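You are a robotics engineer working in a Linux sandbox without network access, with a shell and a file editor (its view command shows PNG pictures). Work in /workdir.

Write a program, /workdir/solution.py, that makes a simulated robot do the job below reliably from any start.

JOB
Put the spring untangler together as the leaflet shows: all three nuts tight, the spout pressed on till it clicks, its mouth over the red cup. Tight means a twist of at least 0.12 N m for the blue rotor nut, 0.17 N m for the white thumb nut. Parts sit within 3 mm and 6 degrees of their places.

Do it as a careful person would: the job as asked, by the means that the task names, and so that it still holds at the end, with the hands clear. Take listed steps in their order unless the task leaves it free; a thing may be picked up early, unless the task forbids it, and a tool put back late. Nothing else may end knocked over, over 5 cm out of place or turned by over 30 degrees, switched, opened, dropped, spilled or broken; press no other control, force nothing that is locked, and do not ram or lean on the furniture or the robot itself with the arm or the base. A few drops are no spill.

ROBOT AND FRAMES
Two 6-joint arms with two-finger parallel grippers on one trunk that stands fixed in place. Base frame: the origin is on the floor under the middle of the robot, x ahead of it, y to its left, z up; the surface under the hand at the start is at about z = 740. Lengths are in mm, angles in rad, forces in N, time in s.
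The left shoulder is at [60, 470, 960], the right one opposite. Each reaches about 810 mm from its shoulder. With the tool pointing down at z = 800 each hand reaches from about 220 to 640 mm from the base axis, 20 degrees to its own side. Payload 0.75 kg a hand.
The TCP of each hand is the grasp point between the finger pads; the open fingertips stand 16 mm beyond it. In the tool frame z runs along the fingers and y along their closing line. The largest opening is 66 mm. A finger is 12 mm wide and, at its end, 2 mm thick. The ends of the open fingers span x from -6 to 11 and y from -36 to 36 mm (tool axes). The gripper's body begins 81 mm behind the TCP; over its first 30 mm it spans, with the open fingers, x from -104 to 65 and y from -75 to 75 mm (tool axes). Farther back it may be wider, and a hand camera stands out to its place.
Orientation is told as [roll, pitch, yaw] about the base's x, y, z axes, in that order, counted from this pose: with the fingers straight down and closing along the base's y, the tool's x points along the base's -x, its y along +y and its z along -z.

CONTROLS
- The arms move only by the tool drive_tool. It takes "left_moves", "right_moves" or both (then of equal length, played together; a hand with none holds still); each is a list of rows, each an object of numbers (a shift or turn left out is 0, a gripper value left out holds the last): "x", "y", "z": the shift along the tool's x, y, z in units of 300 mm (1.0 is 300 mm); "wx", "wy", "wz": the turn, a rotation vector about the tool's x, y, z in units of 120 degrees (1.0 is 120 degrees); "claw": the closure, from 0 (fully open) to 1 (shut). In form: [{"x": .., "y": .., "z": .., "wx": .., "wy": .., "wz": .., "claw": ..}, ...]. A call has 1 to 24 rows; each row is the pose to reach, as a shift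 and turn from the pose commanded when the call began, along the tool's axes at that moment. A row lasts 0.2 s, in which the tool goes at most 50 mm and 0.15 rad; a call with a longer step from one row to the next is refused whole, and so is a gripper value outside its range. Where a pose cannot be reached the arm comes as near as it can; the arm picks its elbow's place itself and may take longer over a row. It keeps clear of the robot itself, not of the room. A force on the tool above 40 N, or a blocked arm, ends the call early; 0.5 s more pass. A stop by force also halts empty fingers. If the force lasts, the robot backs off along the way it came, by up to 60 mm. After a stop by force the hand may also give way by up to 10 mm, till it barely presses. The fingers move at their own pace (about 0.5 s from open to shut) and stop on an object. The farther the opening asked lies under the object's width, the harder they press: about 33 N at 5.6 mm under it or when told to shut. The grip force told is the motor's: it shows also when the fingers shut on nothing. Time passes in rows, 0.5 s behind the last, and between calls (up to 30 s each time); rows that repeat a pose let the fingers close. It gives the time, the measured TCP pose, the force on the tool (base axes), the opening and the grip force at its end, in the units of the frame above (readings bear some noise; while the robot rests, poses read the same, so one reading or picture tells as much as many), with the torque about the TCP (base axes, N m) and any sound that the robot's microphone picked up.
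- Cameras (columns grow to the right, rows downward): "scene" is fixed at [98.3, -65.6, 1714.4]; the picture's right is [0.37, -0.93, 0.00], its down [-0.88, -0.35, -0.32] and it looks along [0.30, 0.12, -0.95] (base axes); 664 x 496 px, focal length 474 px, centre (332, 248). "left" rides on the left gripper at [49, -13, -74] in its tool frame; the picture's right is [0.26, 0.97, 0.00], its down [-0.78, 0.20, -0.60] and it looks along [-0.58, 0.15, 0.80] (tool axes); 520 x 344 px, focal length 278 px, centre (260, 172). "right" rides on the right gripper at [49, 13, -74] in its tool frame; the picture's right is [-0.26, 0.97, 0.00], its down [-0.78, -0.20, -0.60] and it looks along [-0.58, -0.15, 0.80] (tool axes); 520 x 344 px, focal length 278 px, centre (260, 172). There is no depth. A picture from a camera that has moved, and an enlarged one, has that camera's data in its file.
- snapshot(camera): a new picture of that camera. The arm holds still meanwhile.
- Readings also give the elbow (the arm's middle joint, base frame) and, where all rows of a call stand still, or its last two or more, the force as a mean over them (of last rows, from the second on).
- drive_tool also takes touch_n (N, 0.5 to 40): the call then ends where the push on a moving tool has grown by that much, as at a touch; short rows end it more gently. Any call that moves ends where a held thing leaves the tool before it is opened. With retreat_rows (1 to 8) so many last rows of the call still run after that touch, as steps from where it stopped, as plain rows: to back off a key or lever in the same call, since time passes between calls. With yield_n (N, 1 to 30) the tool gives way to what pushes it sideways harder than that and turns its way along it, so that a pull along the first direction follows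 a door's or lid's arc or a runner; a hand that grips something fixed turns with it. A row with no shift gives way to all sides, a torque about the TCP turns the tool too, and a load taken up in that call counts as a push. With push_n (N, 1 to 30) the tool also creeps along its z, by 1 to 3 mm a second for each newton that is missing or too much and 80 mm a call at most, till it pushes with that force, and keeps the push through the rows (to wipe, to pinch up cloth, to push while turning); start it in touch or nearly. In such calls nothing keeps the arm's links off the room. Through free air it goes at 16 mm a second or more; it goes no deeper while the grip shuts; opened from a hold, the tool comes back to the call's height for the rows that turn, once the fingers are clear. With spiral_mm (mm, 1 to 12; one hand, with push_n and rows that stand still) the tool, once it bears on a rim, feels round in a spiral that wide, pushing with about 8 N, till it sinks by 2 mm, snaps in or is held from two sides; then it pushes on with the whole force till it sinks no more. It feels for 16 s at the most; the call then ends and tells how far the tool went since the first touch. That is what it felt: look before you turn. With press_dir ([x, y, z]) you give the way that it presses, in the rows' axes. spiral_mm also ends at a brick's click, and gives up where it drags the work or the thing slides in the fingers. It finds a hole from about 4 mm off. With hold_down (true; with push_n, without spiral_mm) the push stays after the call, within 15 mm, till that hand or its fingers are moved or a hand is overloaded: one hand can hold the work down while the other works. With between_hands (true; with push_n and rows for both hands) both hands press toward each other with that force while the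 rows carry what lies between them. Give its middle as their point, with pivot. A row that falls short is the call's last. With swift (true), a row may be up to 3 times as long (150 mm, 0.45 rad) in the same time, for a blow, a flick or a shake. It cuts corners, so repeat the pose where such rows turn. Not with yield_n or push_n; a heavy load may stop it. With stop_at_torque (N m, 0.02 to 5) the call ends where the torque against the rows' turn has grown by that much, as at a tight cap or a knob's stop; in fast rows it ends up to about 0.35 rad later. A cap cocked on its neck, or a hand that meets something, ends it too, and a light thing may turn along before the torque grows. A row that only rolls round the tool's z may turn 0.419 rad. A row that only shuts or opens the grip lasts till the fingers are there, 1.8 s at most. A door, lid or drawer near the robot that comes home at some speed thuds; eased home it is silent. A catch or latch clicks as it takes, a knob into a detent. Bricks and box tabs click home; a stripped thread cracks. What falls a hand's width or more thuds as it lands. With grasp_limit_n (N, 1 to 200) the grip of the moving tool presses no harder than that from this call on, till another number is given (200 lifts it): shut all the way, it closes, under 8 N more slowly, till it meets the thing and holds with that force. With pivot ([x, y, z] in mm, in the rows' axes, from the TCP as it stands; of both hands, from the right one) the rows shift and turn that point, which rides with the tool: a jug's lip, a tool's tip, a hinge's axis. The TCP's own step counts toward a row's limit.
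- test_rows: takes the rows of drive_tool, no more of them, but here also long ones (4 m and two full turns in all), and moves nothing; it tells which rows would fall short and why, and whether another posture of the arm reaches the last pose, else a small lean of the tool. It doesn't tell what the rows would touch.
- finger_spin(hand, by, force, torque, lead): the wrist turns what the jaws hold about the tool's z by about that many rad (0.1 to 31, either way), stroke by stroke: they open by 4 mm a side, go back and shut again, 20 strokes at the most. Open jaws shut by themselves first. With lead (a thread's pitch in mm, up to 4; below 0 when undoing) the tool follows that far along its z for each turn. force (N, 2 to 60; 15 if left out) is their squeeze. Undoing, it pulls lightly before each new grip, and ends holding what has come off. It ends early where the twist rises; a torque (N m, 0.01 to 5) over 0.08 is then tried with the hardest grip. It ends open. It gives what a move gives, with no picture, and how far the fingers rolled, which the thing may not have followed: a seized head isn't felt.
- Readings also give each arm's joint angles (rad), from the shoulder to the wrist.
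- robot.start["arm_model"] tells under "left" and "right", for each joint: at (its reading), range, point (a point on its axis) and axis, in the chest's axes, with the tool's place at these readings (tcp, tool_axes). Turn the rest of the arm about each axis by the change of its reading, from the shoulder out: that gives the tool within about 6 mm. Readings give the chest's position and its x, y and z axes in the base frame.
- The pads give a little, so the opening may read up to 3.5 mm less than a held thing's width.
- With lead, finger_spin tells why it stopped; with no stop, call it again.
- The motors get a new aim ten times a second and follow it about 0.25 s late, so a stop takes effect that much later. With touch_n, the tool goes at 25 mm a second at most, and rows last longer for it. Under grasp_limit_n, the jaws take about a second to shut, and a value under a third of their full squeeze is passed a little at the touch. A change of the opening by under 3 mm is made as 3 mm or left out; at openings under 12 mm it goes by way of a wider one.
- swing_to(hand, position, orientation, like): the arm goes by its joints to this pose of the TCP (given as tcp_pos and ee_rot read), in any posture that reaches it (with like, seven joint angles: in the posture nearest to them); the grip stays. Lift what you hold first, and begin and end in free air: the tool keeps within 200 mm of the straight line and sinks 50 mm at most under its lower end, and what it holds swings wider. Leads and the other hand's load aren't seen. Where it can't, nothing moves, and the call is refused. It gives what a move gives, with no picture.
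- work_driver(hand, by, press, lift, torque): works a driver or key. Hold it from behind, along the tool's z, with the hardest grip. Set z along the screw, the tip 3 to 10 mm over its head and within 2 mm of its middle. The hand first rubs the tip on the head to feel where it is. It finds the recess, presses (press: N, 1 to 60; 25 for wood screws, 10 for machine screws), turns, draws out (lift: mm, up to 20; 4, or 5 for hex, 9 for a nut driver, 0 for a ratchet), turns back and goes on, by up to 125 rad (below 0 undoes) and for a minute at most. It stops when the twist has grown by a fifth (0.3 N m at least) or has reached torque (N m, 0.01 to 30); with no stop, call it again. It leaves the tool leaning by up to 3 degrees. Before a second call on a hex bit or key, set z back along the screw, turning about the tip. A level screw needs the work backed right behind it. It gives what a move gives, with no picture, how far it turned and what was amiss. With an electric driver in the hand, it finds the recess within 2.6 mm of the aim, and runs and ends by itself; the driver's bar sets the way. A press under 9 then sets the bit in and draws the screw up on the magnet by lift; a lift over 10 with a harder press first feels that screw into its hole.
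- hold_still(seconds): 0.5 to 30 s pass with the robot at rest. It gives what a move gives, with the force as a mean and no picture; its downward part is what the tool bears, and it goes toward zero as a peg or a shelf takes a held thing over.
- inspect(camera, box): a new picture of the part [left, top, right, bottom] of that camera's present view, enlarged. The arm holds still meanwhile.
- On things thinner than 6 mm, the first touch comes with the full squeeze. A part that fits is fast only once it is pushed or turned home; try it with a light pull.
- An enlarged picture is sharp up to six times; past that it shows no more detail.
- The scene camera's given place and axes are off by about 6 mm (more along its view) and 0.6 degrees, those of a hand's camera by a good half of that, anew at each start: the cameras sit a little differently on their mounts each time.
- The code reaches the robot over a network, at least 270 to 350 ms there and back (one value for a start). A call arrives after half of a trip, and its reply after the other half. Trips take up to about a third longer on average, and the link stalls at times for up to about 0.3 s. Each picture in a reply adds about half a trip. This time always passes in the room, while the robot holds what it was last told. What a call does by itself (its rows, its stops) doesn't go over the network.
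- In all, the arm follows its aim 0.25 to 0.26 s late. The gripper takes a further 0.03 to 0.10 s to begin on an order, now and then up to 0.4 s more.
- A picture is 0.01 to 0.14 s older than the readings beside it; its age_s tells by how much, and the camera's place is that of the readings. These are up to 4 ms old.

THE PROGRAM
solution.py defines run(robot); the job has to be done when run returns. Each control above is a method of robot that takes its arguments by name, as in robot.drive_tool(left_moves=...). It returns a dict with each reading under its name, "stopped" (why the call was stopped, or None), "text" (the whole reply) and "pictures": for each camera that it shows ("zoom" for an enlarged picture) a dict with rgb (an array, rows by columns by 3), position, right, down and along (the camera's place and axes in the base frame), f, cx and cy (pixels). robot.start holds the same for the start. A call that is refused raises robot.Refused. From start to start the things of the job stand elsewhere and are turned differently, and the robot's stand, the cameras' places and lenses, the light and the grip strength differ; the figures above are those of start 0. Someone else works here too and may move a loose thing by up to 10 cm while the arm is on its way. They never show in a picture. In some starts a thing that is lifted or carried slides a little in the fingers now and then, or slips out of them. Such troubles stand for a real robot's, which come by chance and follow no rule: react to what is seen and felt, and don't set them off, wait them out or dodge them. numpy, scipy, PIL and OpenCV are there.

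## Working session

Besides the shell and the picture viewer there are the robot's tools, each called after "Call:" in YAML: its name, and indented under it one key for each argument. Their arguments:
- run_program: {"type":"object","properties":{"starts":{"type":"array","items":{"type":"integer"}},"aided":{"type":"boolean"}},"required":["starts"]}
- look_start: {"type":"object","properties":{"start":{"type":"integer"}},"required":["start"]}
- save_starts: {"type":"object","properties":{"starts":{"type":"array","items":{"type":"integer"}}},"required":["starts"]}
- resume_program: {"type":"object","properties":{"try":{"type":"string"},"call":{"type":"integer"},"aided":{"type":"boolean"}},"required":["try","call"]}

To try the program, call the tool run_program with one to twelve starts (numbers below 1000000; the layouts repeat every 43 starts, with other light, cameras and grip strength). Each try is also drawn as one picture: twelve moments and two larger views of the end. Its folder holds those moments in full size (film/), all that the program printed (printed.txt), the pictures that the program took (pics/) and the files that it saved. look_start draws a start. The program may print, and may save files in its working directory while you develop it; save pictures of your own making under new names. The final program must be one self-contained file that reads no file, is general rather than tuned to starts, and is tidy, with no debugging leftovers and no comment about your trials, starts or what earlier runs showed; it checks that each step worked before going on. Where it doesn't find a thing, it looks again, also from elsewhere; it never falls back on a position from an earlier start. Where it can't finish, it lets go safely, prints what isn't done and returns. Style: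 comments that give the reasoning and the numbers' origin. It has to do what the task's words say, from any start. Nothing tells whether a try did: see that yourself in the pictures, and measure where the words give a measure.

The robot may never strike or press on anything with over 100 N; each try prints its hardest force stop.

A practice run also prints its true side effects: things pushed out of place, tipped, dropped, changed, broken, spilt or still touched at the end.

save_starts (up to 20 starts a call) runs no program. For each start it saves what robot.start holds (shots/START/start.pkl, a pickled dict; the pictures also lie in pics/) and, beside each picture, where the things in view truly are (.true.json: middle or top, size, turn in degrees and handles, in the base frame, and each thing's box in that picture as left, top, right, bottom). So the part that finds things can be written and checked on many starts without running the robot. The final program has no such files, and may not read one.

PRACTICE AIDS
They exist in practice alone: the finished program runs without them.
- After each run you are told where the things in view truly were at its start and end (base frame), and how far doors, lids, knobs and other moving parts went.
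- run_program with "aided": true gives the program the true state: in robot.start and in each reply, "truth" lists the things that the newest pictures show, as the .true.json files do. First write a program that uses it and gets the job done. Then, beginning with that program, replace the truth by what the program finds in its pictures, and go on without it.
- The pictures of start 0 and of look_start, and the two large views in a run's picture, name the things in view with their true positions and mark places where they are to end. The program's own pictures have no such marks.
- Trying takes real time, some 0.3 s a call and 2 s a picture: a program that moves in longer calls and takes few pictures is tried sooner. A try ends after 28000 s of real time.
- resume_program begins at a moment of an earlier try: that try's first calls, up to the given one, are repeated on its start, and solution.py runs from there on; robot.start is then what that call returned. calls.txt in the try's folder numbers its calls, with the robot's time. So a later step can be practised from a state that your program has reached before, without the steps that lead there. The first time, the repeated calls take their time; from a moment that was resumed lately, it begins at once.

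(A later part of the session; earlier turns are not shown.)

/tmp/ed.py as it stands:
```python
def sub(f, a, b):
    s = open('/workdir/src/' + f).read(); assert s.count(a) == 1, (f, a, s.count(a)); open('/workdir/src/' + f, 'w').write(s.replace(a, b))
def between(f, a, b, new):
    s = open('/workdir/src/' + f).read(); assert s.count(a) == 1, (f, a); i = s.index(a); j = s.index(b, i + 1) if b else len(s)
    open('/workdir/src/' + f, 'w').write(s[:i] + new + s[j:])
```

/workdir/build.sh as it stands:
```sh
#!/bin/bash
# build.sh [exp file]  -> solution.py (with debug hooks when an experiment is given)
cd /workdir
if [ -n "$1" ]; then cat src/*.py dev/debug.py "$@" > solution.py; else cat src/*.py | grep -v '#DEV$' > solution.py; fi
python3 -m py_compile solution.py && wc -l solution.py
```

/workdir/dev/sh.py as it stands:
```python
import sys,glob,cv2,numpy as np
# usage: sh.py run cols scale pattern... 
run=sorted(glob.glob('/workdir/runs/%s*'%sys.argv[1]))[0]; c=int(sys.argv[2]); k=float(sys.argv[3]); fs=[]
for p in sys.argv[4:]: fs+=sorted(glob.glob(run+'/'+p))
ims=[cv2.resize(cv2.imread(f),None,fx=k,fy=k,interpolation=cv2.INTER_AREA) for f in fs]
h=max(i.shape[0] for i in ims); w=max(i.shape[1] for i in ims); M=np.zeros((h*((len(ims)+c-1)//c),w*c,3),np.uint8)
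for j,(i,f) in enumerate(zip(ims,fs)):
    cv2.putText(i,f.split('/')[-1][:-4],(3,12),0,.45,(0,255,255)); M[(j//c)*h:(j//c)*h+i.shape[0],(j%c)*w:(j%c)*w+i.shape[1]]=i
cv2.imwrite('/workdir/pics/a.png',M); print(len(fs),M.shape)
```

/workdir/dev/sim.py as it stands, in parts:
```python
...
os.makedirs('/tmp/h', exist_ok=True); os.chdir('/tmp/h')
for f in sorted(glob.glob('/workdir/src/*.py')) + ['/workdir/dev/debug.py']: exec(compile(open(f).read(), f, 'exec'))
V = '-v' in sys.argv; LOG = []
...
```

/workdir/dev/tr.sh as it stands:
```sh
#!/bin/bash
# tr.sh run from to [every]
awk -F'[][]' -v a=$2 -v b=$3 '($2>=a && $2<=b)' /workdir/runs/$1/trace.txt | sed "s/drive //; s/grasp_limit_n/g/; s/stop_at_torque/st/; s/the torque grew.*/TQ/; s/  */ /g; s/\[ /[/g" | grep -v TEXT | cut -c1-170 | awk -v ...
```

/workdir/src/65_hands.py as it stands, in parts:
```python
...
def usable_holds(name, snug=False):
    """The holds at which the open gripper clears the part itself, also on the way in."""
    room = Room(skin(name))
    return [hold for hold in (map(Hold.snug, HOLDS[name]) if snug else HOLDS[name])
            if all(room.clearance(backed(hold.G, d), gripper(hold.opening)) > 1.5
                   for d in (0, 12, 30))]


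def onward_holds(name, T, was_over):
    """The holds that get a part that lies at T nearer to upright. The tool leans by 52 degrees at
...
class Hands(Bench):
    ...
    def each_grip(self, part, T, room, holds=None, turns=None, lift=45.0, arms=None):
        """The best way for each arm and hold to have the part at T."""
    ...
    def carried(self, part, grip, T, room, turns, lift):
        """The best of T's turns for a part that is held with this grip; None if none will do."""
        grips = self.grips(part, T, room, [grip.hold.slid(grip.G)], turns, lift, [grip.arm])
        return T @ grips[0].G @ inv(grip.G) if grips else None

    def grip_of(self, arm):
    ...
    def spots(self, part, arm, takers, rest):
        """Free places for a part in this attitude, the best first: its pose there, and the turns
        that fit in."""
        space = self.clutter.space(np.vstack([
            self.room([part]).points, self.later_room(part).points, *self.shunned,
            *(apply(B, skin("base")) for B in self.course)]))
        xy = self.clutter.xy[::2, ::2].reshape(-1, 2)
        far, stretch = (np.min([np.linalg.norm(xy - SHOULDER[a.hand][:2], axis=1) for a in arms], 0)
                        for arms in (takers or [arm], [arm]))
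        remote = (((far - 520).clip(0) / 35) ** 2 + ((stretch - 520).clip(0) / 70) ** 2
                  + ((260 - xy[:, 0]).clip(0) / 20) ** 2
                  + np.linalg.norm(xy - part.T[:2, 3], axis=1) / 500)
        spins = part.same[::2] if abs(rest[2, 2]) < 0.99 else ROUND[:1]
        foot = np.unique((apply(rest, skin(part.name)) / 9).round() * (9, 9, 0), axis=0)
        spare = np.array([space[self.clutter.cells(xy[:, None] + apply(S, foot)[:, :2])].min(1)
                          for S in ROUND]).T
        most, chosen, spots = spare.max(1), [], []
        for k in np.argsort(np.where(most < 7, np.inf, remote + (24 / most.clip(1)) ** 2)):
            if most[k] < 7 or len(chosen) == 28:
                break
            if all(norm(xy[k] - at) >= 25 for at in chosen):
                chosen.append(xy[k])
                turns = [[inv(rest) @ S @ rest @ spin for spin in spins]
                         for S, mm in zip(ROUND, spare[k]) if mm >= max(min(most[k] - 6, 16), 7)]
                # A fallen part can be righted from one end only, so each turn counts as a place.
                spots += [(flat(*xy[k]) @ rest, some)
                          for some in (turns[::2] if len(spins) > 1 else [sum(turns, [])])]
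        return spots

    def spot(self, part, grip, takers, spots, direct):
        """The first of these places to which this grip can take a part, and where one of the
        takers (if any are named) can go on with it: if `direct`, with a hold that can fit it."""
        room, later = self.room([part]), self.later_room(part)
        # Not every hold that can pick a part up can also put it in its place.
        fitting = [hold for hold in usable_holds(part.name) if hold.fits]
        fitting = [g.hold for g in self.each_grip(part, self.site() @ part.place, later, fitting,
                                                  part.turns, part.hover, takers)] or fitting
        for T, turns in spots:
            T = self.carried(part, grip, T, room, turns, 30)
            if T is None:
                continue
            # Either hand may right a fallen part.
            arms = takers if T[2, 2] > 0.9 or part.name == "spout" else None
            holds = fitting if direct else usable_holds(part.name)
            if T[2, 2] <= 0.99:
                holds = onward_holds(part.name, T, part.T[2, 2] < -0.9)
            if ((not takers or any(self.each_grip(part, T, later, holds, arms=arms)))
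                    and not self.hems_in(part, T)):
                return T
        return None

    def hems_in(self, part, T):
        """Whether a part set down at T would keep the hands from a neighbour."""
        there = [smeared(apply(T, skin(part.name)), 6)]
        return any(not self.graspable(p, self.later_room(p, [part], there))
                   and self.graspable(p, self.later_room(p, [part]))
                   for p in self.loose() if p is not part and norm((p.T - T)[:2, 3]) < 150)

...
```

```bash
cd /workdir; cat > /tmp/e3.py <<'EOF'
import sys; sys.path.insert(0,'/workdir/dev')
from ed import *
sub('65_hands.py','spins = part.same[::2] if','spins = part.same if')
between('65_hands.py','            # Either hand may right a fallen part.','''                return T
        return None''','''            arms, holds, most = takers, fitting if direct else usable_holds(part.name), np.inf
            if T[2, 2] <= 0.99:
                holds = onward_holds(part.name, T, part.T[2, 2] < -0.9)
            # Either hand may right a fallen part, but an awkward grip seldom gets it anywhere.
            if T[2, 2] <= 0.9 and part.name != "spout":
                arms, most = None, 5.0 if direct else np.inf
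            onward = (g.cost < most for g in self.each_grip(part, T, later, holds, arms=arms))
            if (not takers or any(onward)) and not self.hems_in(part, T):
''')
EOF
python3 /tmp/e3.py; sed -n '/def spot(/,/def hems_in/p' src/65_hands.py; export OMP_NUM_THREADS=1 OPENBLAS_NUM_THREADS=1; time python3 dev/sim.py 10002 10008 10012 10022 10027 10030 | cut -c1-300
```

```text
    def spot(self, part, grip, takers, spots, direct):
        """The first of these places to which this grip can take a part, and where one of the
        takers (if any are named) can go on with it: if `direct`, with a hold that can fit it."""
        room, later = self.room([part]), self.later_room(part)
        # Not every hold that can pick a part up can also put it in its place.
        fitting = [hold for hold in usable_holds(part.name) if hold.fits]
        fitting = [g.hold for g in self.each_grip(part, self.site() @ part.place, later, fitting,
                                                  part.turns, part.hover, takers)] or fitting
        for T, turns in spots:
            T = self.carried(part, grip, T, room, turns, 30)
            if T is None:
                continue
            arms, holds, most = takers, fitting if direct else usable_holds(part.name), np.inf
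            if T[2, 2] <= 0.99:
                holds = onward_holds(part.name, T, part.T[2, 2] < -0.9)
            # Either hand may right a fallen part, but an awkward grip seldom gets it anywhere.
            if T[2, 2] <= 0.9 and part.name != "spout":
                arms, most = None, 5.0 if direct else np.inf
            onward = (g.cost < most for g in self.each_grip(part, T, later, holds, arms=arms))
            if (not takers or any(onward)) and not self.hems_in(part, T):
                return T
        return None

    def hems_in(self, part, T):
10002 ok 35s  | wn,wn,wn,wn,wn,spout fallen white nut 2 [558. -65.] ; fallen cup 1 [453. -23.] ; fallen funnel 1 [255. -82.]
10008 FAIL 11s  |  fallen blue nut 1 [472. 220.] ; fallen cup 1 [443. -11.] ; fallen funnel 1 [536. 190.] ; TROUBLE no hand can get at the blue nut ; TROUBLE the blue nut is nowhere to be seen
10012 ok 35s  | bn,wn,wn,wn,wn,funnel fallen white nut 2 [ 545. -193.] ; fallen cup 1 [231. -73.] ; fallen funnel 1 [267. 120.]
10022 ok 30s  | wn,spout,lid,wn,wn,cup fallen white nut 1 [ 517. -138.] ; fallen cup 1 [538.  60.] ; fallen funnel 1 [410. 143.]
10027 ok 27s  | bn,bn,bn,wn fallen blue nut 2 [548.  22.] ; fallen cup 1 [543. 244.] ; fallen funnel 1 [ 210. -173.]
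10030 ok 34s  | funnel,bn,bn,bn,wn,cup fallen blue nut 1 [ 289. -162.] ; fallen cup 1 [297. 267.] ; fallen funnel 1 [607.  52.]
ok 5 of 6 moves 4.7
real	1m41.435s
user	2m51.460s
sys	0m0.968s
```

```bash
cd /workdir; rm -rf /tmp/src_052; cp -r src /tmp/src_052; export OMP_NUM_THREADS=1 OPENBLAS_NUM_THREADS=1; (nohup python3 dev/sim.py 10000-10031 10100-10131 > /tmp/fall1.txt 2>&1 &); cat dev/cfg.py; ./build.sh dev/full.py
```

```text
dict()
3136 solution.py
```

Call:
run_program:
  starts: [262,270,271,272,273,274,275,276,277,278,279,280]

```text
start 262: the program ran to its end; ended at 1658 s after 965 calls; force stops 0; side effects: none; picture: runs/052_start262/film.png
truly, at the start (base frame, mm): untangler base middle [468.0, 55.0, 823.0], turned 6.0 degrees; orange rotor middle [418.0, 176.0, 748.0], turned 81.0 degrees; clear drum middle [437.0, 293.0, 775.0], turned -150.0 degrees; black drum lid middle [294.0, 319.0, 751.0], turned -90.0 degrees; red catch cup middle [283.0, -138.0, 764.0], turned 159.0 degrees; yellow funnel middle [305.0, 0.0, 766.0], turned 119.0 degrees; blue rotor nut middle [413.0, -185.0, 747.0], turned -90.0 degrees; white thumb nut middle [385.0, -97.0, 747.0], turned 46.0 degrees; white thumb nut middle [259.0, 135.0, 747.0], turned -153.0 degrees; grey outlet spout middle [320.0, 136.0, 749.0], turned 93.0 degrees; brass thumb nut middle [413.0, -233.0, 747.0], turned -90.0 degrees; peg board middle [485.0, -101.0, 759.0], turned -90.0 degrees; ram bar middle [350.0, -290.0, 747.0], turned -90.0 degrees; steel lever middle [280.0, -293.0, 754.0], turned 180.0 degrees; red spacer middle [473.0, -235.0, 750.0], turned -90.0 degrees; brass thumb nut middle [413.0, -293.0, 747.0], turned -90.0 degrees
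truly, at the end (base frame, mm): untangler base middle [425.0, 130.0, 823.0], turned -8.0 degrees; clear drum middle [392.0, 134.0, 847.0], turned 128.0 degrees; black drum lid middle [392.0, 134.0, 893.0], turned -8.0 degrees; red catch cup middle [483.0, 123.0, 836.0], turned 136.0 degrees; yellow funnel middle [374.0, 137.0, 913.0], turned 127.0 degrees; white thumb nut middle [384.0, 83.0, 897.0], turned 38.0 degrees; white thumb nut middle [398.0, 186.0, 897.0], turned -137.0 degrees; grey outlet spout middle [447.0, 127.0, 907.0], turned -7.0 degrees; black ball knob middle [280.0, -440.0, 753.0], turned -90.0 degrees; steel lever middle [280.0, -293.0, 754.0], turned 180.0 degrees; brass die middle [350.0, -440.0, 751.0], turned -90.0 degrees; ram bar middle [350.0, -290.0, 747.0], turned -90.0 degrees; brass thumb nut middle [413.0, -293.0, 747.0], turned -90.0 degrees; blue bridge middle [332.0, -610.0, 765.0], turned -90.0 degrees; brass thumb nut middle [413.0, -233.0, 747.0], turned -90.0 degrees; red spacer middle [473.0, -290.0, 750.0], turned -90.0 degrees
[965 t1658] END at step 14 of 14

start 270: the program ran to its end; ended at 1563 s after 929 calls; force stops 0; side effects: none; picture: runs/052_start270/film.png
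truly, at the start (base frame, mm): untangler base middle [489.0, 85.0, 823.0], turned 180.0 degrees; orange rotor middle [311.0, 209.0, 748.0], turned -35.0 degrees; clear drum middle [588.0, 251.0, 775.0], turned -75.0 degrees; black drum lid middle [450.0, 242.0, 751.0], turned -85.0 degrees; red catch cup middle [320.0, -51.0, 764.0], turned -145.0 degrees; yellow funnel middle [587.0, -112.0, 766.0], turned 59.0 degrees; blue rotor nut middle [337.0, -123.0, 747.0], turned -99.0 degrees; white thumb nut middle [300.0, 303.0, 747.0], turned 172.0 degrees; white thumb nut middle [327.0, 46.0, 747.0], turned 32.0 degrees; grey outlet spout middle [430.0, -174.0, 749.0], turned 123.0 degrees; peg board middle [517.0, -64.0, 759.0], turned -79.0 degrees; brass thumb nut middle [463.0, -233.0, 747.0], turned -90.0 degrees; ram bar middle [400.0, -290.0, 747.0], turned -90.0 degrees; steel lever middle [330.0, -293.0, 754.0], turned 180.0 degrees; red spacer middle [523.0, -235.0, 750.0], turned -90.0 degrees; brass thumb nut middle [463.0, -293.0, 747.0], turned -90.0 degrees
truly, at the end (base frame, mm): untangler base middle [391.0, 168.0, 823.0], turned 163.0 degrees; orange rotor middle [423.0, 158.0, 829.0], turned -16.0 degrees; clear drum middle [424.0, 158.0, 847.0], turned -93.0 degrees; black drum lid middle [423.0, 158.0, 893.0], turned 163.0 degrees; red catch cup middle [336.0, 184.0, 836.0], turned -131.0 degrees; yellow funnel middle [440.0, 153.0, 913.0], turned 114.0 degrees; blue rotor nut middle [424.0, 158.0, 844.0], turned -106.0 degrees; white thumb nut middle [409.0, 108.0, 897.0], turned -116.0 degrees; white thumb nut middle [439.0, 208.0, 897.0], turned -17.0 degrees; grey outlet spout middle [370.0, 174.0, 907.0], turned 163.0 degrees; black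 ball knob middle [330.0, -440.0, 753.0], turned -90.0 degrees; steel lever middle [330.0, -293.0, 754.0], turned 180.0 degrees; brass die middle [400.0, -440.0, 751.0], turned -90.0 degrees; ram bar middle [400.0, -290.0, 747.0], turned -90.0 degrees; brass thumb nut middle [463.0, -293.0, 747.0], turned -90.0 degrees; blue bridge middle [382.0, -610.0, 765.0], turned -90.0 degrees
[929 t1563] END at step 14 of 14

start 271: the program ran to its end; ended at 1845 s after 1036 calls; force stops 0; side effects: none; picture: runs/052_start271/film.png
truly, at the start (base frame, mm): untangler base middle [555.0, -11.0, 823.0], turned -111.0 degrees; orange rotor middle [454.0, 166.0, 748.0], turned 0.0 degrees; clear drum middle [572.0, 186.0, 775.0], turned -91.0 degrees; black drum lid middle [351.0, 156.0, 751.0], turned -14.0 degrees; red catch cup middle [423.0, -275.0, 764.0], turned 98.0 degrees; yellow funnel middle [329.0, -212.0, 766.0], turned -162.0 degrees; blue rotor nut middle [411.0, -4.0, 747.0], turned 45.0 degrees; white thumb nut middle [412.0, -65.0, 747.0], turned 120.0 degrees; white thumb nut middle [366.0, -215.0, 747.0], turned 115.0 degrees; grey outlet spout middle [347.0, -76.0, 749.0], turned -18.0 degrees; brass thumb nut middle [463.0, -333.0, 747.0], turned -90.0 degrees; peg board middle [535.0, -201.0, 759.0], turned -90.0 degrees; steel lever middle [330.0, -393.0, 754.0], turned 180.0 degrees; ram bar middle [400.0, -390.0, 747.0], turned -90.0 degrees; red spacer middle [523.0, -335.0, 750.0], turned -90.0 degrees; brass thumb nut middle [463.0, -393.0, 747.0], turned -90.0 degrees
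truly, at the end (base frame, mm): untangler base middle [408.0, 74.0, 823.0], turned -92.0 degrees; orange rotor middle [410.0, 108.0, 829.0], turned 163.0 degrees; clear drum middle [409.0, 108.0, 847.0], turned -31.0 degrees; black drum lid middle [410.0, 107.0, 893.0], turned -92.0 degrees; red catch cup middle [406.0, 16.0, 836.0], turned -115.0 degrees; yellow funnel middle [410.0, 125.0, 913.0], turned 150.0 degrees; white thumb nut middle [461.0, 106.0, 897.0], turned 125.0 degrees; white thumb nut middle [358.0, 109.0, 897.0], turned 68.0 degrees; grey outlet spout middle [408.0, 51.0, 907.0], turned -92.0 degrees; steel lever middle [330.0, -393.0, 754.0], turned 180.0 degrees; black ball knob middle [330.0, -540.0, 753.0], turned -90.0 degrees; ram bar middle [400.0, -390.0, 747.0], turned -90.0 degrees; brass die middle [400.0, -540.0, 751.0], turned -90.0 degrees; brass thumb nut middle [463.0, -393.0, 747.0], turned -90.0 degrees; brass thumb nut middle [463.0, -333.0, 747.0], turned -90.0 degrees; red spacer middle [523.0, -390.0, 750.0], turned -90.0 degrees
[1036 t1845] END at step 14 of 14

start 272: the program ran to its end; ended at 1812 s after 1008 calls; force stops 0; side effects: none; picture: runs/052_start272/film.png
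truly, at the start (base frame, mm): untangler base middle [523.0, 12.0, 823.0], turned -3.0 degrees; orange rotor middle [342.0, -2.0, 748.0], turned -71.0 degrees; clear drum middle [545.0, 153.0, 775.0], turned -149.0 degrees; black drum lid middle [407.0, 170.0, 751.0], turned -90.0 degrees; red catch cup middle [409.0, -255.0, 764.0], turned 86.0 degrees; yellow funnel middle [356.0, -145.0, 766.0], turned 32.0 degrees; blue rotor nut middle [305.0, 88.0, 747.0], turned -39.0 degrees; white thumb nut middle [273.0, -230.0, 747.0], turned 120.0 degrees; white thumb nut middle [362.0, 77.0, 747.0], turned 87.0 degrees; grey outlet spout middle [543.0, -199.0, 753.0], turned 50.0 degrees; peg board middle [487.0, -146.0, 759.0], turned -107.0 degrees; brass thumb nut middle [463.0, -333.0, 747.0], turned -90.0 degrees; ram bar middle [400.0, -390.0, 747.0], turned -90.0 degrees; red spacer middle [523.0, -335.0, 750.0], turned -90.0 degrees; steel lever middle [330.0, -393.0, 754.0], turned 180.0 degrees; brass thumb nut middle [463.0, -393.0, 747.0], turned -90.0 degrees
truly, at the end (base frame, mm): untangler base middle [452.0, 142.0, 823.0], turned -12.0 degrees; orange rotor middle [418.0, 149.0, 829.0], turned -162.0 degrees; clear drum middle [418.0, 150.0, 847.0], turned -173.0 degrees; black drum lid middle [419.0, 149.0, 893.0], turned -12.0 degrees; red catch cup middle [509.0, 129.0, 836.0], turned 89.0 degrees; yellow funnel middle [401.0, 153.0, 913.0], turned 49.0 degrees; blue rotor nut middle [419.0, 149.0, 844.0], turned -81.0 degrees; white thumb nut middle [407.0, 98.0, 897.0], turned 91.0 degrees; white thumb nut middle [430.0, 200.0, 897.0], turned 77.0 degrees; grey outlet spout middle [473.0, 136.0, 907.0], turned -14.0 degrees; steel lever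 middle [330.0, -393.0, 754.0], turned 180.0 degrees; black ball knob middle [330.0, -540.0, 753.0], turned -90.0 degrees; ram bar middle [400.0, -390.0, 747.0], turned -90.0 degrees; brass die middle [400.0, -540.0, 751.0], turned -90.0 degrees; brass thumb nut middle [463.0, -393.0, 747.0], turned -90.0 degrees; brass thumb nut middle [463.0, -333.0, 747.0], turned -90.0 degrees
[1008 t1812] END at step 14 of 14

start 273: the program ran to its end; ended at 1970 s after 1138 calls; force stops 0; side effects: none; picture: runs/052_start273/film.png
truly, at the start (base frame, mm): untangler base middle [460.0, -64.0, 823.0], turned -90.0 degrees; orange rotor middle [287.0, 30.0, 748.0], turned -30.0 degrees; clear drum middle [547.0, 110.0, 775.0], turned -67.0 degrees; black drum lid middle [389.0, 140.0, 751.0], turned -95.0 degrees; red catch cup middle [325.0, -61.0, 764.0], turned 45.0 degrees; yellow funnel middle [335.0, -184.0, 766.0], turned 66.0 degrees; blue rotor nut middle [581.0, -104.0, 747.0], turned 126.0 degrees; white thumb nut middle [258.0, -216.0, 747.0], turned 104.0 degrees; white thumb nut middle [232.0, -295.0, 747.0], turned -98.0 degrees; grey outlet spout middle [427.0, -201.0, 749.0], turned -137.0 degrees; peg board middle [485.0, -251.0, 759.0], turned -90.0 degrees; brass thumb nut middle [413.0, -383.0, 747.0], turned -90.0 degrees; return spring middle [530.0, -385.0, 762.0], turned -90.0 degrees; ram bar middle [350.0, -440.0, 747.0], turned -90.0 degrees; brass thumb nut middle [413.0, -443.0, 747.0], turned -90.0 degrees; red spacer middle [473.0, -440.0, 750.0], turned -90.0 degrees
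truly, at the end (base frame, mm): untangler base middle [400.0, 76.0, 823.0], turned -63.0 degrees; clear drum middle [384.0, 107.0, 847.0], turned -11.0 degrees; black drum lid middle [385.0, 107.0, 893.0], turned -62.0 degrees; red catch cup middle [426.0, 25.0, 836.0], turned -49.0 degrees; yellow funnel middle [377.0, 123.0, 913.0], turned -27.0 degrees; white thumb nut middle [431.0, 130.0, 897.0], turned 123.0 degrees; white thumb nut middle [339.0, 83.0, 897.0], turned 15.0 degrees; grey outlet spout middle [411.0, 57.0, 907.0], turned -63.0 degrees; steel lever middle [280.0, -443.0, 754.0], turned 180.0 degrees; ram bar middle [350.0, -440.0, 747.0], turned -90.0 degrees; brass thumb nut middle [413.0, -383.0, 747.0], turned -90.0 degrees; brass thumb nut middle [413.0, -443.0, 747.0], turned -90.0 degrees; black ball knob middle [280.0, -590.0, 753.0], turned -90.0 degrees; brass die middle [350.0, -590.0, 751.0], turned -90.0 degrees; red spacer middle [473.0, -385.0, 750.0], turned -90.0 degrees; red spacer middle [473.0, -440.0, 750.0], turned -90.0 degrees
[1138 t1970] END at step 14 of 14

start 274: the program ran to its end; ended at 1580 s after 877 calls; force stops 0; side effects: none; picture: runs/052_start274/film.png
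truly, at the start (base frame, mm): untangler base middle [517.0, -8.0, 823.0], turned -148.0 degrees; orange rotor middle [289.0, 42.0, 748.0], turned -95.0 degrees; clear drum middle [565.0, 173.0, 775.0], turned -85.0 degrees; black drum lid middle [441.0, 197.0, 751.0], turned -179.0 degrees; red catch cup middle [292.0, -239.0, 764.0], turned -179.0 degrees; yellow funnel middle [482.0, -181.0, 766.0], turned -102.0 degrees; blue rotor nut middle [351.0, 33.0, 747.0], turned -96.0 degrees; white thumb nut middle [278.0, -67.0, 747.0], turned -70.0 degrees; white thumb nut middle [378.0, -256.0, 747.0], turned 121.0 degrees; grey outlet spout middle [333.0, -116.0, 749.0], turned -124.0 degrees; brass thumb nut middle [463.0, -333.0, 747.0], turned -90.0 degrees; steel lever middle [330.0, -393.0, 754.0], turned 180.0 degrees; ram bar middle [400.0, -390.0, 747.0], turned -90.0 degrees; peg board middle [558.0, -204.0, 759.0], turned -89.0 degrees; red spacer middle [523.0, -335.0, 750.0], turned -90.0 degrees; brass thumb nut middle [463.0, -393.0, 747.0], turned -90.0 degrees
truly, at the end (base frame, mm): untangler base middle [376.0, -117.0, 823.0], turned -141.0 degrees; orange rotor middle [402.0, -95.0, 829.0], turned -156.0 degrees; clear drum middle [402.0, -95.0, 847.0], turned -169.0 degrees; black drum lid middle [402.0, -95.0, 893.0], turned -141.0 degrees; red catch cup middle [331.0, -153.0, 836.0], turned 145.0 degrees; yellow funnel middle [416.0, -84.0, 913.0], turned -93.0 degrees; white thumb nut middle [369.0, -55.0, 897.0], turned 152.0 degrees; white thumb nut middle [435.0, -135.0, 897.0], turned -150.0 degrees; grey outlet spout middle [359.0, -131.0, 907.0], turned -141.0 degrees; steel lever middle [330.0, -393.0, 754.0], turned 180.0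 degrees; black ball knob middle [330.0, -540.0, 753.0], turned -90.0 degrees; ram bar middle [400.0, -390.0, 747.0], turned -90.0 degrees; brass die middle [400.0, -540.0, 751.0], turned -90.0 degrees; brass thumb nut middle [463.0, -393.0, 747.0], turned -90.0 degrees; brass thumb nut middle [463.0, -333.0, 747.0], turned -90.0 degrees; red spacer middle [523.0, -390.0, 750.0], turned -90.0 degrees
[877 t1579] END at step 14 of 14

start 275: the program ran to its end; ended at 1621 s after 909 calls; force stops 0; side effects: none; picture: runs/052_start275/film.png
truly, at the start (base frame, mm): untangler base middle [483.0, 49.0, 823.0], turned 81.0 degrees; orange rotor middle [309.0, 105.0, 748.0], turned 123.0 degrees; clear drum middle [529.0, 255.0, 775.0], turned -22.0 degrees; black drum lid middle [359.0, 237.0, 751.0], turned -98.0 degrees; red catch cup middle [367.0, -75.0, 764.0], turned 90.0 degrees; yellow funnel middle [270.0, -165.0, 766.0], turned 135.0 degrees; blue rotor nut middle [351.0, -170.0, 747.0], turned 177.0 degrees; white thumb nut middle [353.0, -2.0, 747.0], turned -60.0 degrees; white thumb nut middle [238.0, 100.0, 747.0], turned 75.0 degrees; grey outlet spout middle [559.0, -198.0, 755.0], turned -117.0 degrees; peg board middle [493.0, -169.0, 759.0], turned -77.0 degrees; leaflet middle [738.0, 66.0, 873.0], turned -95.0 degrees; brass thumb nut middle [413.0, -283.0, 747.0], turned -90.0 degrees; ram bar middle [350.0, -340.0, 747.0], turned -90.0 degrees; steel lever middle [280.0, -343.0, 754.0], turned 180.0 degrees; red spacer middle [473.0, -285.0, 750.0], turned -90.0 degrees
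truly, at the end (base frame, mm): untangler base middle [384.0, 159.0, 823.0], turned 106.0 degrees; orange rotor middle [394.0, 126.0, 829.0], turned 91.0 degrees; clear drum middle [394.0, 127.0, 847.0], turned -82.0 degrees; black drum lid middle [394.0, 127.0, 893.0], turned 106.0 degrees; red catch cup middle [369.0, 214.0, 836.0], turned 122.0 degrees; yellow funnel middle [400.0, 109.0, 913.0], turned -179.0 degrees; white thumb nut middle [444.0, 141.0, 897.0], turned 89.0 degrees; white thumb nut middle [344.0, 112.0, 897.0], turned -96.0 degrees; grey outlet spout middle [378.0, 180.0, 907.0], turned 107.0 degrees; steel lever middle [280.0, -343.0, 754.0], turned 180.0 degrees; black ball knob middle [280.0, -490.0, 753.0], turned -90.0 degrees; ram bar middle [350.0, -340.0, 747.0], turned -90.0 degrees; brass die middle [350.0, -490.0, 751.0], turned -90.0 degrees; brass thumb nut middle [413.0, -343.0, 747.0], turned -90.0 degrees; brass thumb nut middle [413.0, -283.0, 747.0], turned -90.0 degrees; red spacer middle [473.0, -340.0, 750.0], turned -90.0 degrees
[909 t1621] END at step 14 of 14

start 276: the program ran to its end; ended at 1573 s after 882 calls; force stops 0; side effects: none; picture: runs/052_start276/film.png
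truly, at the start (base frame, mm): untangler base middle [508.0, 83.0, 823.0], turned -97.0 degrees; orange rotor middle [337.0, 130.0, 748.0], turned 88.0 degrees; clear drum middle [542.0, 246.0, 775.0], turned 10.0 degrees; black drum lid middle [346.0, 309.0, 751.0], turned -23.0 degrees; red catch cup middle [384.0, -166.0, 764.0], turned 68.0 degrees; yellow funnel middle [435.0, -70.0, 766.0], turned 142.0 degrees; blue rotor nut middle [337.0, -33.0, 747.0], turned 65.0 degrees; white thumb nut middle [290.0, -77.0, 747.0], turned -101.0 degrees; white thumb nut middle [306.0, -161.0, 747.0], turned -16.0 degrees; grey outlet spout middle [336.0, 62.0, 749.0], turned 160.0 degrees; steel lever middle [330.0, -293.0, 754.0], turned 180.0 degrees; ram bar middle [400.0, -290.0, 747.0], turned -90.0 degrees; brass thumb nut middle [463.0, -233.0, 747.0], turned -90.0 degrees; peg board middle [505.0, -99.0, 759.0], turned -96.0 degrees; brass thumb nut middle [463.0, -293.0, 747.0], turned -90.0 degrees; red spacer middle [523.0, -235.0, 750.0], turned -90.0 degrees
truly, at the end (base frame, mm): untangler base middle [453.0, 133.0, 823.0], turned -80.0 degrees; clear drum middle [447.0, 167.0, 847.0], turned -40.0 degrees; black drum lid middle [448.0, 167.0, 893.0], turned -79.0 degrees; red catch cup middle [464.0, 77.0, 836.0], turned 168.0 degrees; yellow funnel middle [445.0, 185.0, 913.0], turned 153.0 degrees; white thumb nut middle [498.0, 176.0, 897.0], turned -97.0 degrees; white thumb nut middle [396.0, 157.0, 897.0], turned -7.0 degrees; grey outlet spout middle [458.0, 112.0, 907.0], turned -79.0 degrees; black ball knob middle [330.0, -440.0, 753.0], turned -90.0 degrees; steel lever middle [330.0, -293.0, 754.0], turned 180.0 degrees; brass die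 middle [400.0, -440.0, 751.0], turned -90.0 degrees; ram bar middle [400.0, -290.0, 747.0], turned -90.0 degrees; brass thumb nut middle [463.0, -293.0, 747.0], turned -90.0 degrees; blue bridge middle [382.0, -610.0, 765.0], turned -90.0 degrees; brass thumb nut middle [463.0, -233.0, 747.0], turned -90.0 degrees
[882 t1573] END at step 14 of 14

start 277: the program ran to its end; ended at 1774 s after 999 calls; force stops 0; side effects: none; picture: runs/052_start277/film.png
truly, at the start (base frame, mm): untangler base middle [471.0, 48.0, 823.0], turned -153.0 degrees; orange rotor middle [254.0, 98.0, 748.0], turned -126.0 degrees; clear drum middle [498.0, 232.0, 775.0], turned -41.0 degrees; black drum lid middle [333.0, 228.0, 751.0], turned -90.0 degrees; red catch cup middle [348.0, -138.0, 764.0], turned -86.0 degrees; yellow funnel middle [435.0, -212.0, 766.0], turned -76.0 degrees; blue rotor nut middle [232.0, 219.0, 747.0], turned 5.0 degrees; white thumb nut middle [226.0, -158.0, 747.0], turned -123.0 degrees; white thumb nut middle [356.0, -229.0, 747.0], turned 145.0 degrees; grey outlet spout middle [340.0, -39.0, 749.0], turned -60.0 degrees; peg board middle [472.0, -138.0, 759.0], turned -81.0 degrees; brass thumb nut middle [413.0, -283.0, 747.0], turned -90.0 degrees; red spacer middle [473.0, -285.0, 750.0], turned -90.0 degrees; ram bar middle [350.0, -340.0, 747.0], turned -90.0 degrees; return spring middle [530.0, -285.0, 762.0], turned -90.0 degrees; brass thumb nut middle [413.0, -343.0, 747.0], turned -90.0 degrees
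truly, at the end (base frame, mm): untangler base middle [398.0, 179.0, 823.0], turned 164.0 degrees; orange rotor middle [431.0, 170.0, 829.0], turned -89.0 degrees; clear drum middle [431.0, 170.0, 847.0], turned 64.0 degrees; black drum lid middle [431.0, 170.0, 893.0], turned 164.0 degrees; red catch cup middle [343.0, 194.0, 836.0], turned -71.0 degrees; yellow funnel middle [449.0, 164.0, 913.0], turned 149.0 degrees; white thumb nut middle [417.0, 120.0, 897.0], turned 91.0 degrees; white thumb nut middle [445.0, 220.0, 897.0], turned -78.0 degrees; grey outlet spout middle [377.0, 185.0, 907.0], turned 164.0 degrees; steel lever middle [280.0, -343.0, 754.0], turned 180.0 degrees; black ball knob middle [280.0, -490.0, 753.0], turned -90.0 degrees; ram bar middle [350.0, -340.0, 747.0], turned -90.0 degrees; brass die middle [350.0, -490.0, 751.0], turned -90.0 degrees; brass thumb nut middle [413.0, -343.0, 747.0], turned -90.0 degrees; brass thumb nut middle [413.0, -283.0, 747.0], turned -90.0 degrees; red spacer middle [473.0, -340.0, 750.0], turned -90.0 degrees
[999 t1774] END at step 14 of 14

start 278: the program ran to its end; ended at 1797 s after 1095 calls; force stops 0; side effects: none; picture: runs/052_start278/film.png
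truly, at the start (base frame, mm): untangler base middle [505.0, 127.0, 823.0], turned -90.0 degrees; orange rotor middle [342.0, 164.0, 748.0], turned 46.0 degrees; clear drum middle [530.0, 311.0, 775.0], turned -122.0 degrees; black drum lid middle [403.0, 324.0, 751.0], turned 167.0 degrees; red catch cup middle [301.0, -113.0, 764.0], turned -140.0 degrees; yellow funnel middle [612.0, -49.0, 766.0], turned -92.0 degrees; blue rotor nut middle [629.0, 174.0, 747.0], turned 148.0 degrees; white thumb nut middle [309.0, 16.0, 747.0], turned 100.0 degrees; white thumb nut middle [428.0, 0.0, 747.0], turned 24.0 degrees; grey outlet spout middle [310.0, 10.0, 749.0], turned 74.0 degrees; brass thumb nut middle [463.0, -183.0, 747.0], turned -90.0 degrees; ram bar middle [400.0, -240.0, 747.0], turned -90.0 degrees; steel lever middle [330.0, -243.0, 754.0], turned 180.0 degrees; brass thumb nut middle [463.0, -243.0, 747.0], turned -90.0 degrees; peg board middle [535.0, -82.0, 759.0], turned -93.0 degrees; red spacer middle [523.0, -185.0, 750.0], turned -90.0 degrees
truly, at the end (base frame, mm): untangler base middle [448.0, 151.0, 823.0], turned -78.0 degrees; orange rotor middle [442.0, 184.0, 829.0], turned -93.0 degrees; clear drum middle [442.0, 185.0, 847.0], turned -114.0 degrees; black drum lid middle [442.0, 184.0, 893.0], turned -78.0 degrees; red catch cup middle [460.0, 95.0, 836.0], turned -129.0 degrees; yellow funnel middle [438.0, 202.0, 913.0], turned 10.0 degrees; white thumb nut middle [492.0, 195.0, 897.0], turned -91.0 degrees; white thumb nut middle [390.0, 174.0, 897.0], turned -86.0 degrees; grey outlet spout middle [453.0, 130.0, 907.0], turned -78.0 degrees; black ball knob middle [330.0, -390.0, 753.0], turned -90.0 degrees; brass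 die middle [400.0, -390.0, 751.0], turned -90.0 degrees; steel lever middle [330.0, -243.0, 754.0], turned 180.0 degrees; blue bridge middle [382.0, -560.0, 765.0], turned -90.0 degrees; ram bar middle [400.0, -240.0, 747.0], turned -90.0 degrees; brass thumb nut middle [463.0, -243.0, 747.0], turned -90.0 degrees
[1095 t1796] END at step 14 of 14

start 279: the program ran to its end; ended at 1862 s after 1264 calls; force stops 7, the hardest at 44 N; side effects: unt cup is still touched; picture: runs/052_start279/film.png
truly, at the start (base frame, mm): untangler base middle [531.0, 102.0, 823.0], turned -9.0 degrees; orange rotor middle [347.0, 176.0, 748.0], turned -97.0 degrees; clear drum middle [585.0, 269.0, 775.0], turned 74.0 degrees; black drum lid middle [403.0, 292.0, 751.0], turned 56.0 degrees; red catch cup middle [300.0, -15.0, 764.0], turned 80.0 degrees; yellow funnel middle [393.0, -129.0, 766.0], turned -82.0 degrees; blue rotor nut middle [384.0, 17.0, 747.0], turned 177.0 degrees; white thumb nut middle [293.0, 94.0, 748.0], turned -112.0 degrees; white thumb nut middle [367.0, -45.0, 747.0], turned 36.0 degrees; grey outlet spout middle [306.0, 109.0, 758.0], turned -119.0 degrees; peg board middle [535.0, -101.0, 759.0], turned -90.0 degrees; ram bar middle [400.0, -290.0, 747.0], turned -90.0 degrees; steel lever middle [330.0, -293.0, 754.0], turned -180.0 degrees; red spacer middle [523.0, -235.0, 750.0], turned -90.0 degrees; return spring middle [580.0, -235.0, 762.0], turned -90.0 degrees; return spring middle [580.0, -290.0, 762.0], turned -90.0 degrees
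truly, at the end (base frame, mm): untangler base middle [494.0, 154.0, 823.0], turned -14.0 degrees; orange rotor middle [461.0, 163.0, 829.0], turned -104.0 degrees; clear drum middle [460.0, 163.0, 847.0], turned 89.0 degrees; black drum lid middle [461.0, 162.0, 893.0], turned -14.0 degrees; red catch cup middle [235.0, 456.0, 1095.0], turned -3.0 degrees; yellow funnel middle [393.0, -129.0, 766.0], turned -82.0 degrees; white thumb nut middle [292.0, 84.0, 747.0], turned -101.0 degrees; white thumb nut middle [368.0, -44.0, 747.0], turned 36.0 degrees; grey outlet spout middle [325.0, -29.0, 756.0], turned 175.0 degrees; black ball knob middle [330.0, -440.0, 753.0], turned -90.0 degrees; steel lever middle [330.0, -293.0, 754.0], turned -180.0 degrees; brass die middle [400.0, -440.0, 751.0], turned -90.0 degrees; ram bar middle [400.0, -290.0, 747.0], turned -90.0 degrees; brass thumb nut middle [463.0, -293.0, 747.0], turned -90.0 degrees; blue bridge middle [383.0, -610.0, 765.0], turned -90.0 degrees
[1264 t1862] END at step 7 of 14

start 280: the program ran to its end; ended at 1792 s after 1049 calls; force stops 0; side effects: none; picture: runs/052_start280/film.png
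truly, at the start (base frame, mm): untangler base middle [531.0, -39.0, 823.0], turned -88.0 degrees; orange rotor middle [386.0, 49.0, 748.0], turned -90.0 degrees; clear drum middle [564.0, 169.0, 775.0], turned 120.0 degrees; black drum lid middle [338.0, 182.0, 751.0], turned -78.0 degrees; red catch cup middle [316.0, -199.0, 764.0], turned -17.0 degrees; yellow funnel middle [659.0, -296.0, 757.0], turned 82.0 degrees; blue rotor nut middle [374.0, -49.0, 747.0], turned 7.0 degrees; white thumb nut middle [283.0, -76.0, 747.0], turned -72.0 degrees; white thumb nut middle [364.0, -116.0, 747.0], turned -178.0 degrees; grey outlet spout middle [379.0, 65.0, 758.0], turned -102.0 degrees; brass thumb nut middle [463.0, -333.0, 747.0], turned -90.0 degrees; ram bar middle [400.0, -390.0, 747.0], turned -90.0 degrees; steel lever middle [330.0, -393.0, 754.0], turned 180.0 degrees; red spacer middle [523.0, -335.0, 750.0], turned -90.0 degrees; brass thumb nut middle [463.0, -393.0, 747.0], turned -90.0 degrees; peg board middle [579.0, -237.0, 759.0], turned -78.0 degrees
truly, at the end (base frame, mm): untangler base middle [386.0, -164.0, 823.0], turned -118.0 degrees; orange rotor middle [401.0, -133.0, 829.0], turned -118.0 degrees; clear drum middle [402.0, -134.0, 847.0], turned 17.0 degrees; black drum lid middle [401.0, -134.0, 893.0], turned -118.0 degrees; red catch cup middle [359.0, -215.0, 836.0], turned -14.0 degrees; yellow funnel middle [410.0, -117.0, 913.0], turned -119.0 degrees; blue rotor nut middle [401.0, -134.0, 844.0], turned -65.0 degrees; white thumb nut middle [355.0, -109.0, 897.0], turned -161.0 degrees; white thumb nut middle [447.0, -158.0, 897.0], turned -103.0 degrees; grey outlet spout middle [375.0, -183.0, 907.0], turned -118.0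 degrees; steel lever middle [330.0, -393.0, 754.0], turned 180.0 degrees; black ball knob middle [330.0, -540.0, 753.0], turned -90.0 degrees; ram bar middle [400.0, -390.0, 747.0], turned -90.0 degrees; brass die middle [400.0, -540.0, 751.0], turned -90.0 degrees; brass thumb nut middle [463.0, -393.0, 747.0], turned -90.0 degrees; brass thumb nut middle [463.0, -333.0, 747.0], turned -90.0 degrees
[1049 t1792] END at step 14 of 14
```

```bash
cd /workdir; grep -v "peck\|seat\|turned\|drawn\|tighten\|stroke" runs/052_start279/log.txt | cut -c1-200; for s in 262 270 271 272 273 274 275 276 277 278 280; do echo == $s; grep -v "peck\|seat\|turned\|drawn\|tighten\|stroke\|STEP\|moving the\|press \[\|drawing\|passing\|calibrated\|off/tilt\|END" runs/052_start$s/log.txt | cut -c1-150; done
```

```text
[0 t0] STEP 0 calibrate the cameras on the base
[86 t142] calibrated on 1 + 16 + 16 views, which miss by 1.0 to 3.1 standard deviations
[87 t142] STEP 1 find the parts
[144 t155] STEP 2 draw the base into reach
[144 t155]   drawing the base by [-39.  46.] mm with the left hand
[167 t247] STEP 3 put the rotor on
[212 t313] STEP 4 screw the blue nut tight
[355 t598] STEP 5 put the drum on
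[392 t653] STEP 6 put the lid on
[439 t722] STEP 7 run the first white nut down
[439 t722]   moving the spout with the left hand
[480 t798]   the spout isn't where it was
[602 t970]   the fingers didn't close on the white nut as they should
[719 t1122]   the fingers didn't close on the white nut as they should
[817 t1255]   the left arm was stopped: stopped in row 6 (left hand): the force on the tool passed its limit at 40 N (the readings are from after the stop); the commanded pose is now the measured one
[933 t1409]   the fingers didn't close on the white nut as they should
[1038 t1559]   the fingers didn't close on the white nut as they should
[1149 t1704]   the fingers didn't close on the white nut as they should
[1263 t1857]   the fingers didn't close on the white nut as they should
[1264 t1862] END at step 7 of 14
== 262
== 270
[485 t791]   the lid has slipped out of the fingers
== 271
== 272
== 273
[211 t324]   the left arm can't reach along that line
[248 t392]   the left arm can't reach along that line
== 274
== 275
== 276
== 277
[936 t1667]   the funnel lay badly in the fingers
== 278
[175 t265]   the rotor isn't where it was
== 280
[550 t907]   the drum lay badly in the fingers
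```

View /workdir/runs/052_start279/film.png

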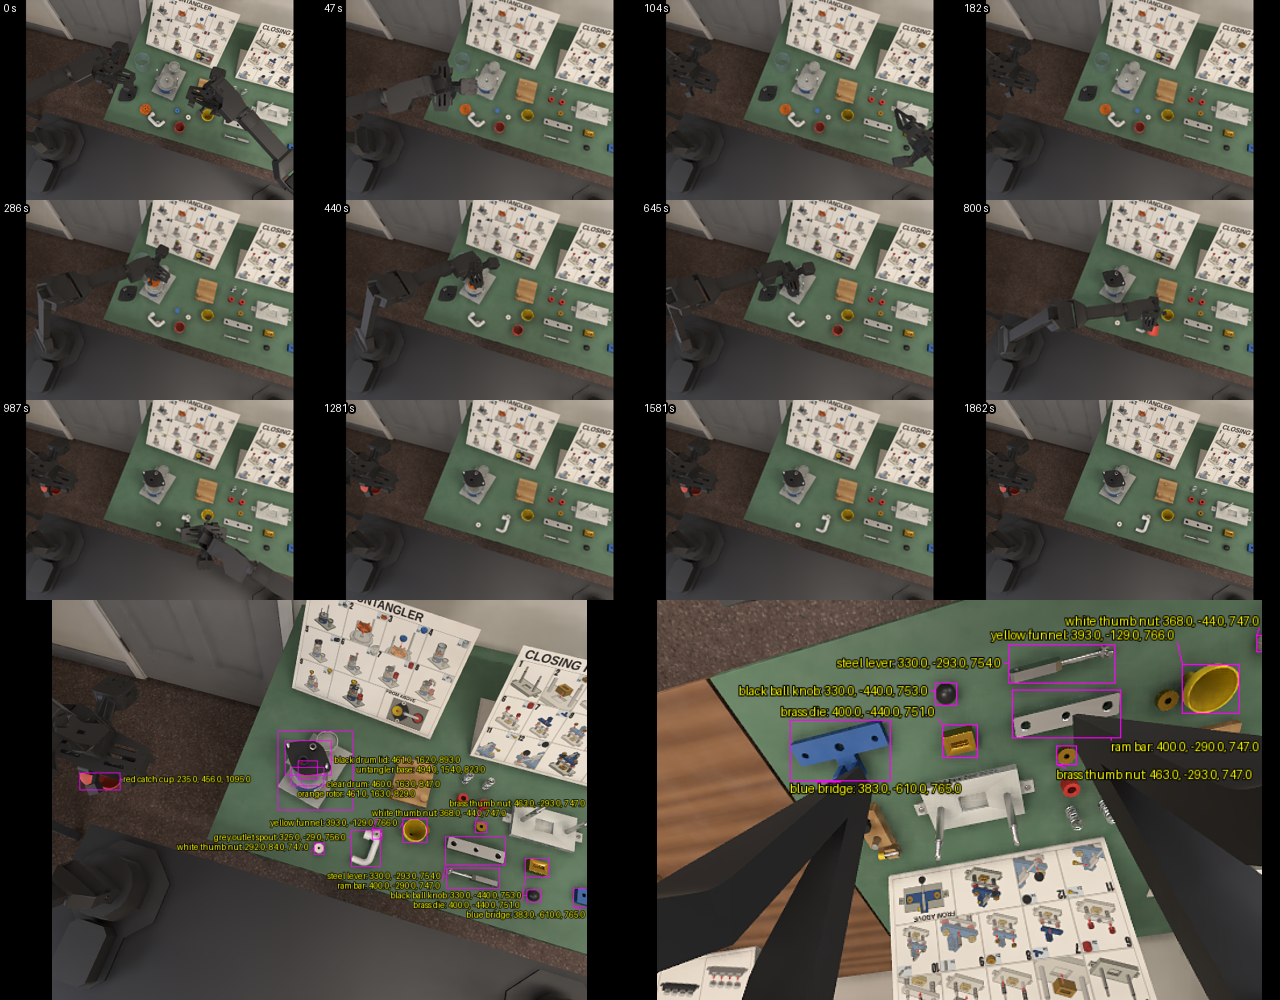

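```bash
cd /workdir; dev/tr.sh 052_start279 462 482; ls runs/052_start279/fits | sed -n '1,400p' | grep -E '^04[67]|^048[0-2]|^021[5-9]|^022[0-5]' | tr '\n' ' '; python3 dev/sh.py 052_start279 4 0.6 'fits/046[0-9]_*' 'fits/047[0-9]_*' 'fits/0480*'; cat /tmp/fall1.txt | grep -v " ok " | cut -c1-330
```

```text
[462] l 8 [371.6 -87.1 786.8] F [4.1 3.4 14.3] M [-0.05 0.5 -0.01] o 21.1 28.6 
[463] l 3 [371.5 -83.2 781.7] F [4.1 7.5 13.3] M [-0.41 0.33 0.05] o 21.5 29.2 
[464] l 3 [367.7 -85.8 779. ] F [8.8 -0.5 22.8] M [0.07 1.14 -0.35] o 21.7 29.1 
[465] l 3 [367.1 -83.4 778.6] F [9.7 -3. 21.7] M [-0.66 0.78 0.21] o 21.7 29.1 
[466] l 3 [366.6 -83.2 778.3] F [3.8 5.5 21.2] M [-0.76 0.74 0.3 ] o 21.7 28.7 
[467] l 3 [365.9 -83.1 778.6] F [7. -0.6 23.4] M [-0.68 0.83 0.23] o 21.7 28.7 
[468] l 3 [365.4 -83.1 778.6] F [8. -2.1 23.2] M [-0.65 0.91 0.2 ] o 21.7 28.7 
[469] l 3 [364.7 -83.4 778.3] F [7.3 -1.3 21.8] M [-0.68 0.84 0.16] o 21.7 29.0 
[470] l 3 [364.2 -83.4 778.3] F [2.5 5.1 22. ] M [-0.69 0.65 0.3 ] o 21.7 29.2 
[470] home False 8
[471] l 11 [363.6 -86.3 779.1] F [-1. 11.1 10.3] M [-0.23 0.33 -0.06] o 21.7 29.0 
[472] l 11 [363.1 -86.7 779. ] F [8.7 -5.2 12.7] M [0.07 0.62 -0.14] o 21.7 29.1 
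[473] l 2 [362.8 -86.8 778.9] F [-1.7 3.9 1.9] M [-0.16 0.11 0.03] o 21.7 28.9 
[474] l 2 [365.4 -85.9 779.4] F [0.3 0.2 0.7] M [-0.08 0.06 0.07] o 34.6 0.2 {'g': 200} 
[475] l 7 [359.6 -79.1 787.7] F [7.3 -12.6 -5.1] M [-0.12 -0.05 0.01] o 34.8 0.1 
[476] l 5 [353.2 -69.2 810.9] F [6.9 -12.5 -4.7] M [-0.15 -0.14 0. ] o 34.8 0.1 
[477] fit spout left f582 e0.22 p0.40 a0.20 n167 [-5.57 2.73 19.68] [-3.72 10.96 -4.06] [368.38 -80.77 768.94] 0.2s
[478] fit spout left f434 e0.30 p0.66 a0.19 n171 [3.19 29.95 35.18] [32.88 15.95 -44.82] [357.66 -65.12 795.36] 0.2s
[479] fit spout left f434 e0.28 p0.62 a0.22 n160 [-4.36 23.91 39.73] [34.59 28.08 -22.38] [365.38 -60.43 789.65] 0.2s
[480] fit spout left f434 e0.29 p0.65 a0.20 n172 [2.77 28.05 37.02] [36.46 17.94 -43.34] [358.12 -63.3 793.46] 0.2s
[480] # the spout isn't where it was
[481] l 20 [248.1 398.5 1100.9] F [4. -1.9 2.9] M [-0.09 -0.19 0. ] o 34.8 0.1 
[482] fit base scene f2210 e0.73 p0.76 a0.67 n915 [0.22 0.28 0.14] [-0.09 -0.05 -0.13] [464.05 159.53 740.07] 0.2s
0217_bluenut.jpg 0221_bluenut.jpg 0461_spout.jpg 0477_spout.jpg 0478_spout.jpg 0479_spout.jpg 0480_spout.jpg 0482_base.jpg 5 (412, 1248, 3)
10008 FAIL 28s  |  fallen blue nut 1 [472. 220.] ; fallen cup 1 [443. -11.] ; fallen funnel 1 [536. 190.] ; TROUBLE no hand can get at the blue nut ; TROUBLE the blue nut is nowhere to be seen
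10112 FAIL 12s  | spout fallen blue nut 1 [591. -62.] ; fallen cup 1 [530. 100.] ; fallen funnel 1 [290. -83.] ; TROUBLE no hand can get at the blue nut ; TROUBLE the blue nut is nowhere to be seen
ok 62 of 64 moves 5.5
```

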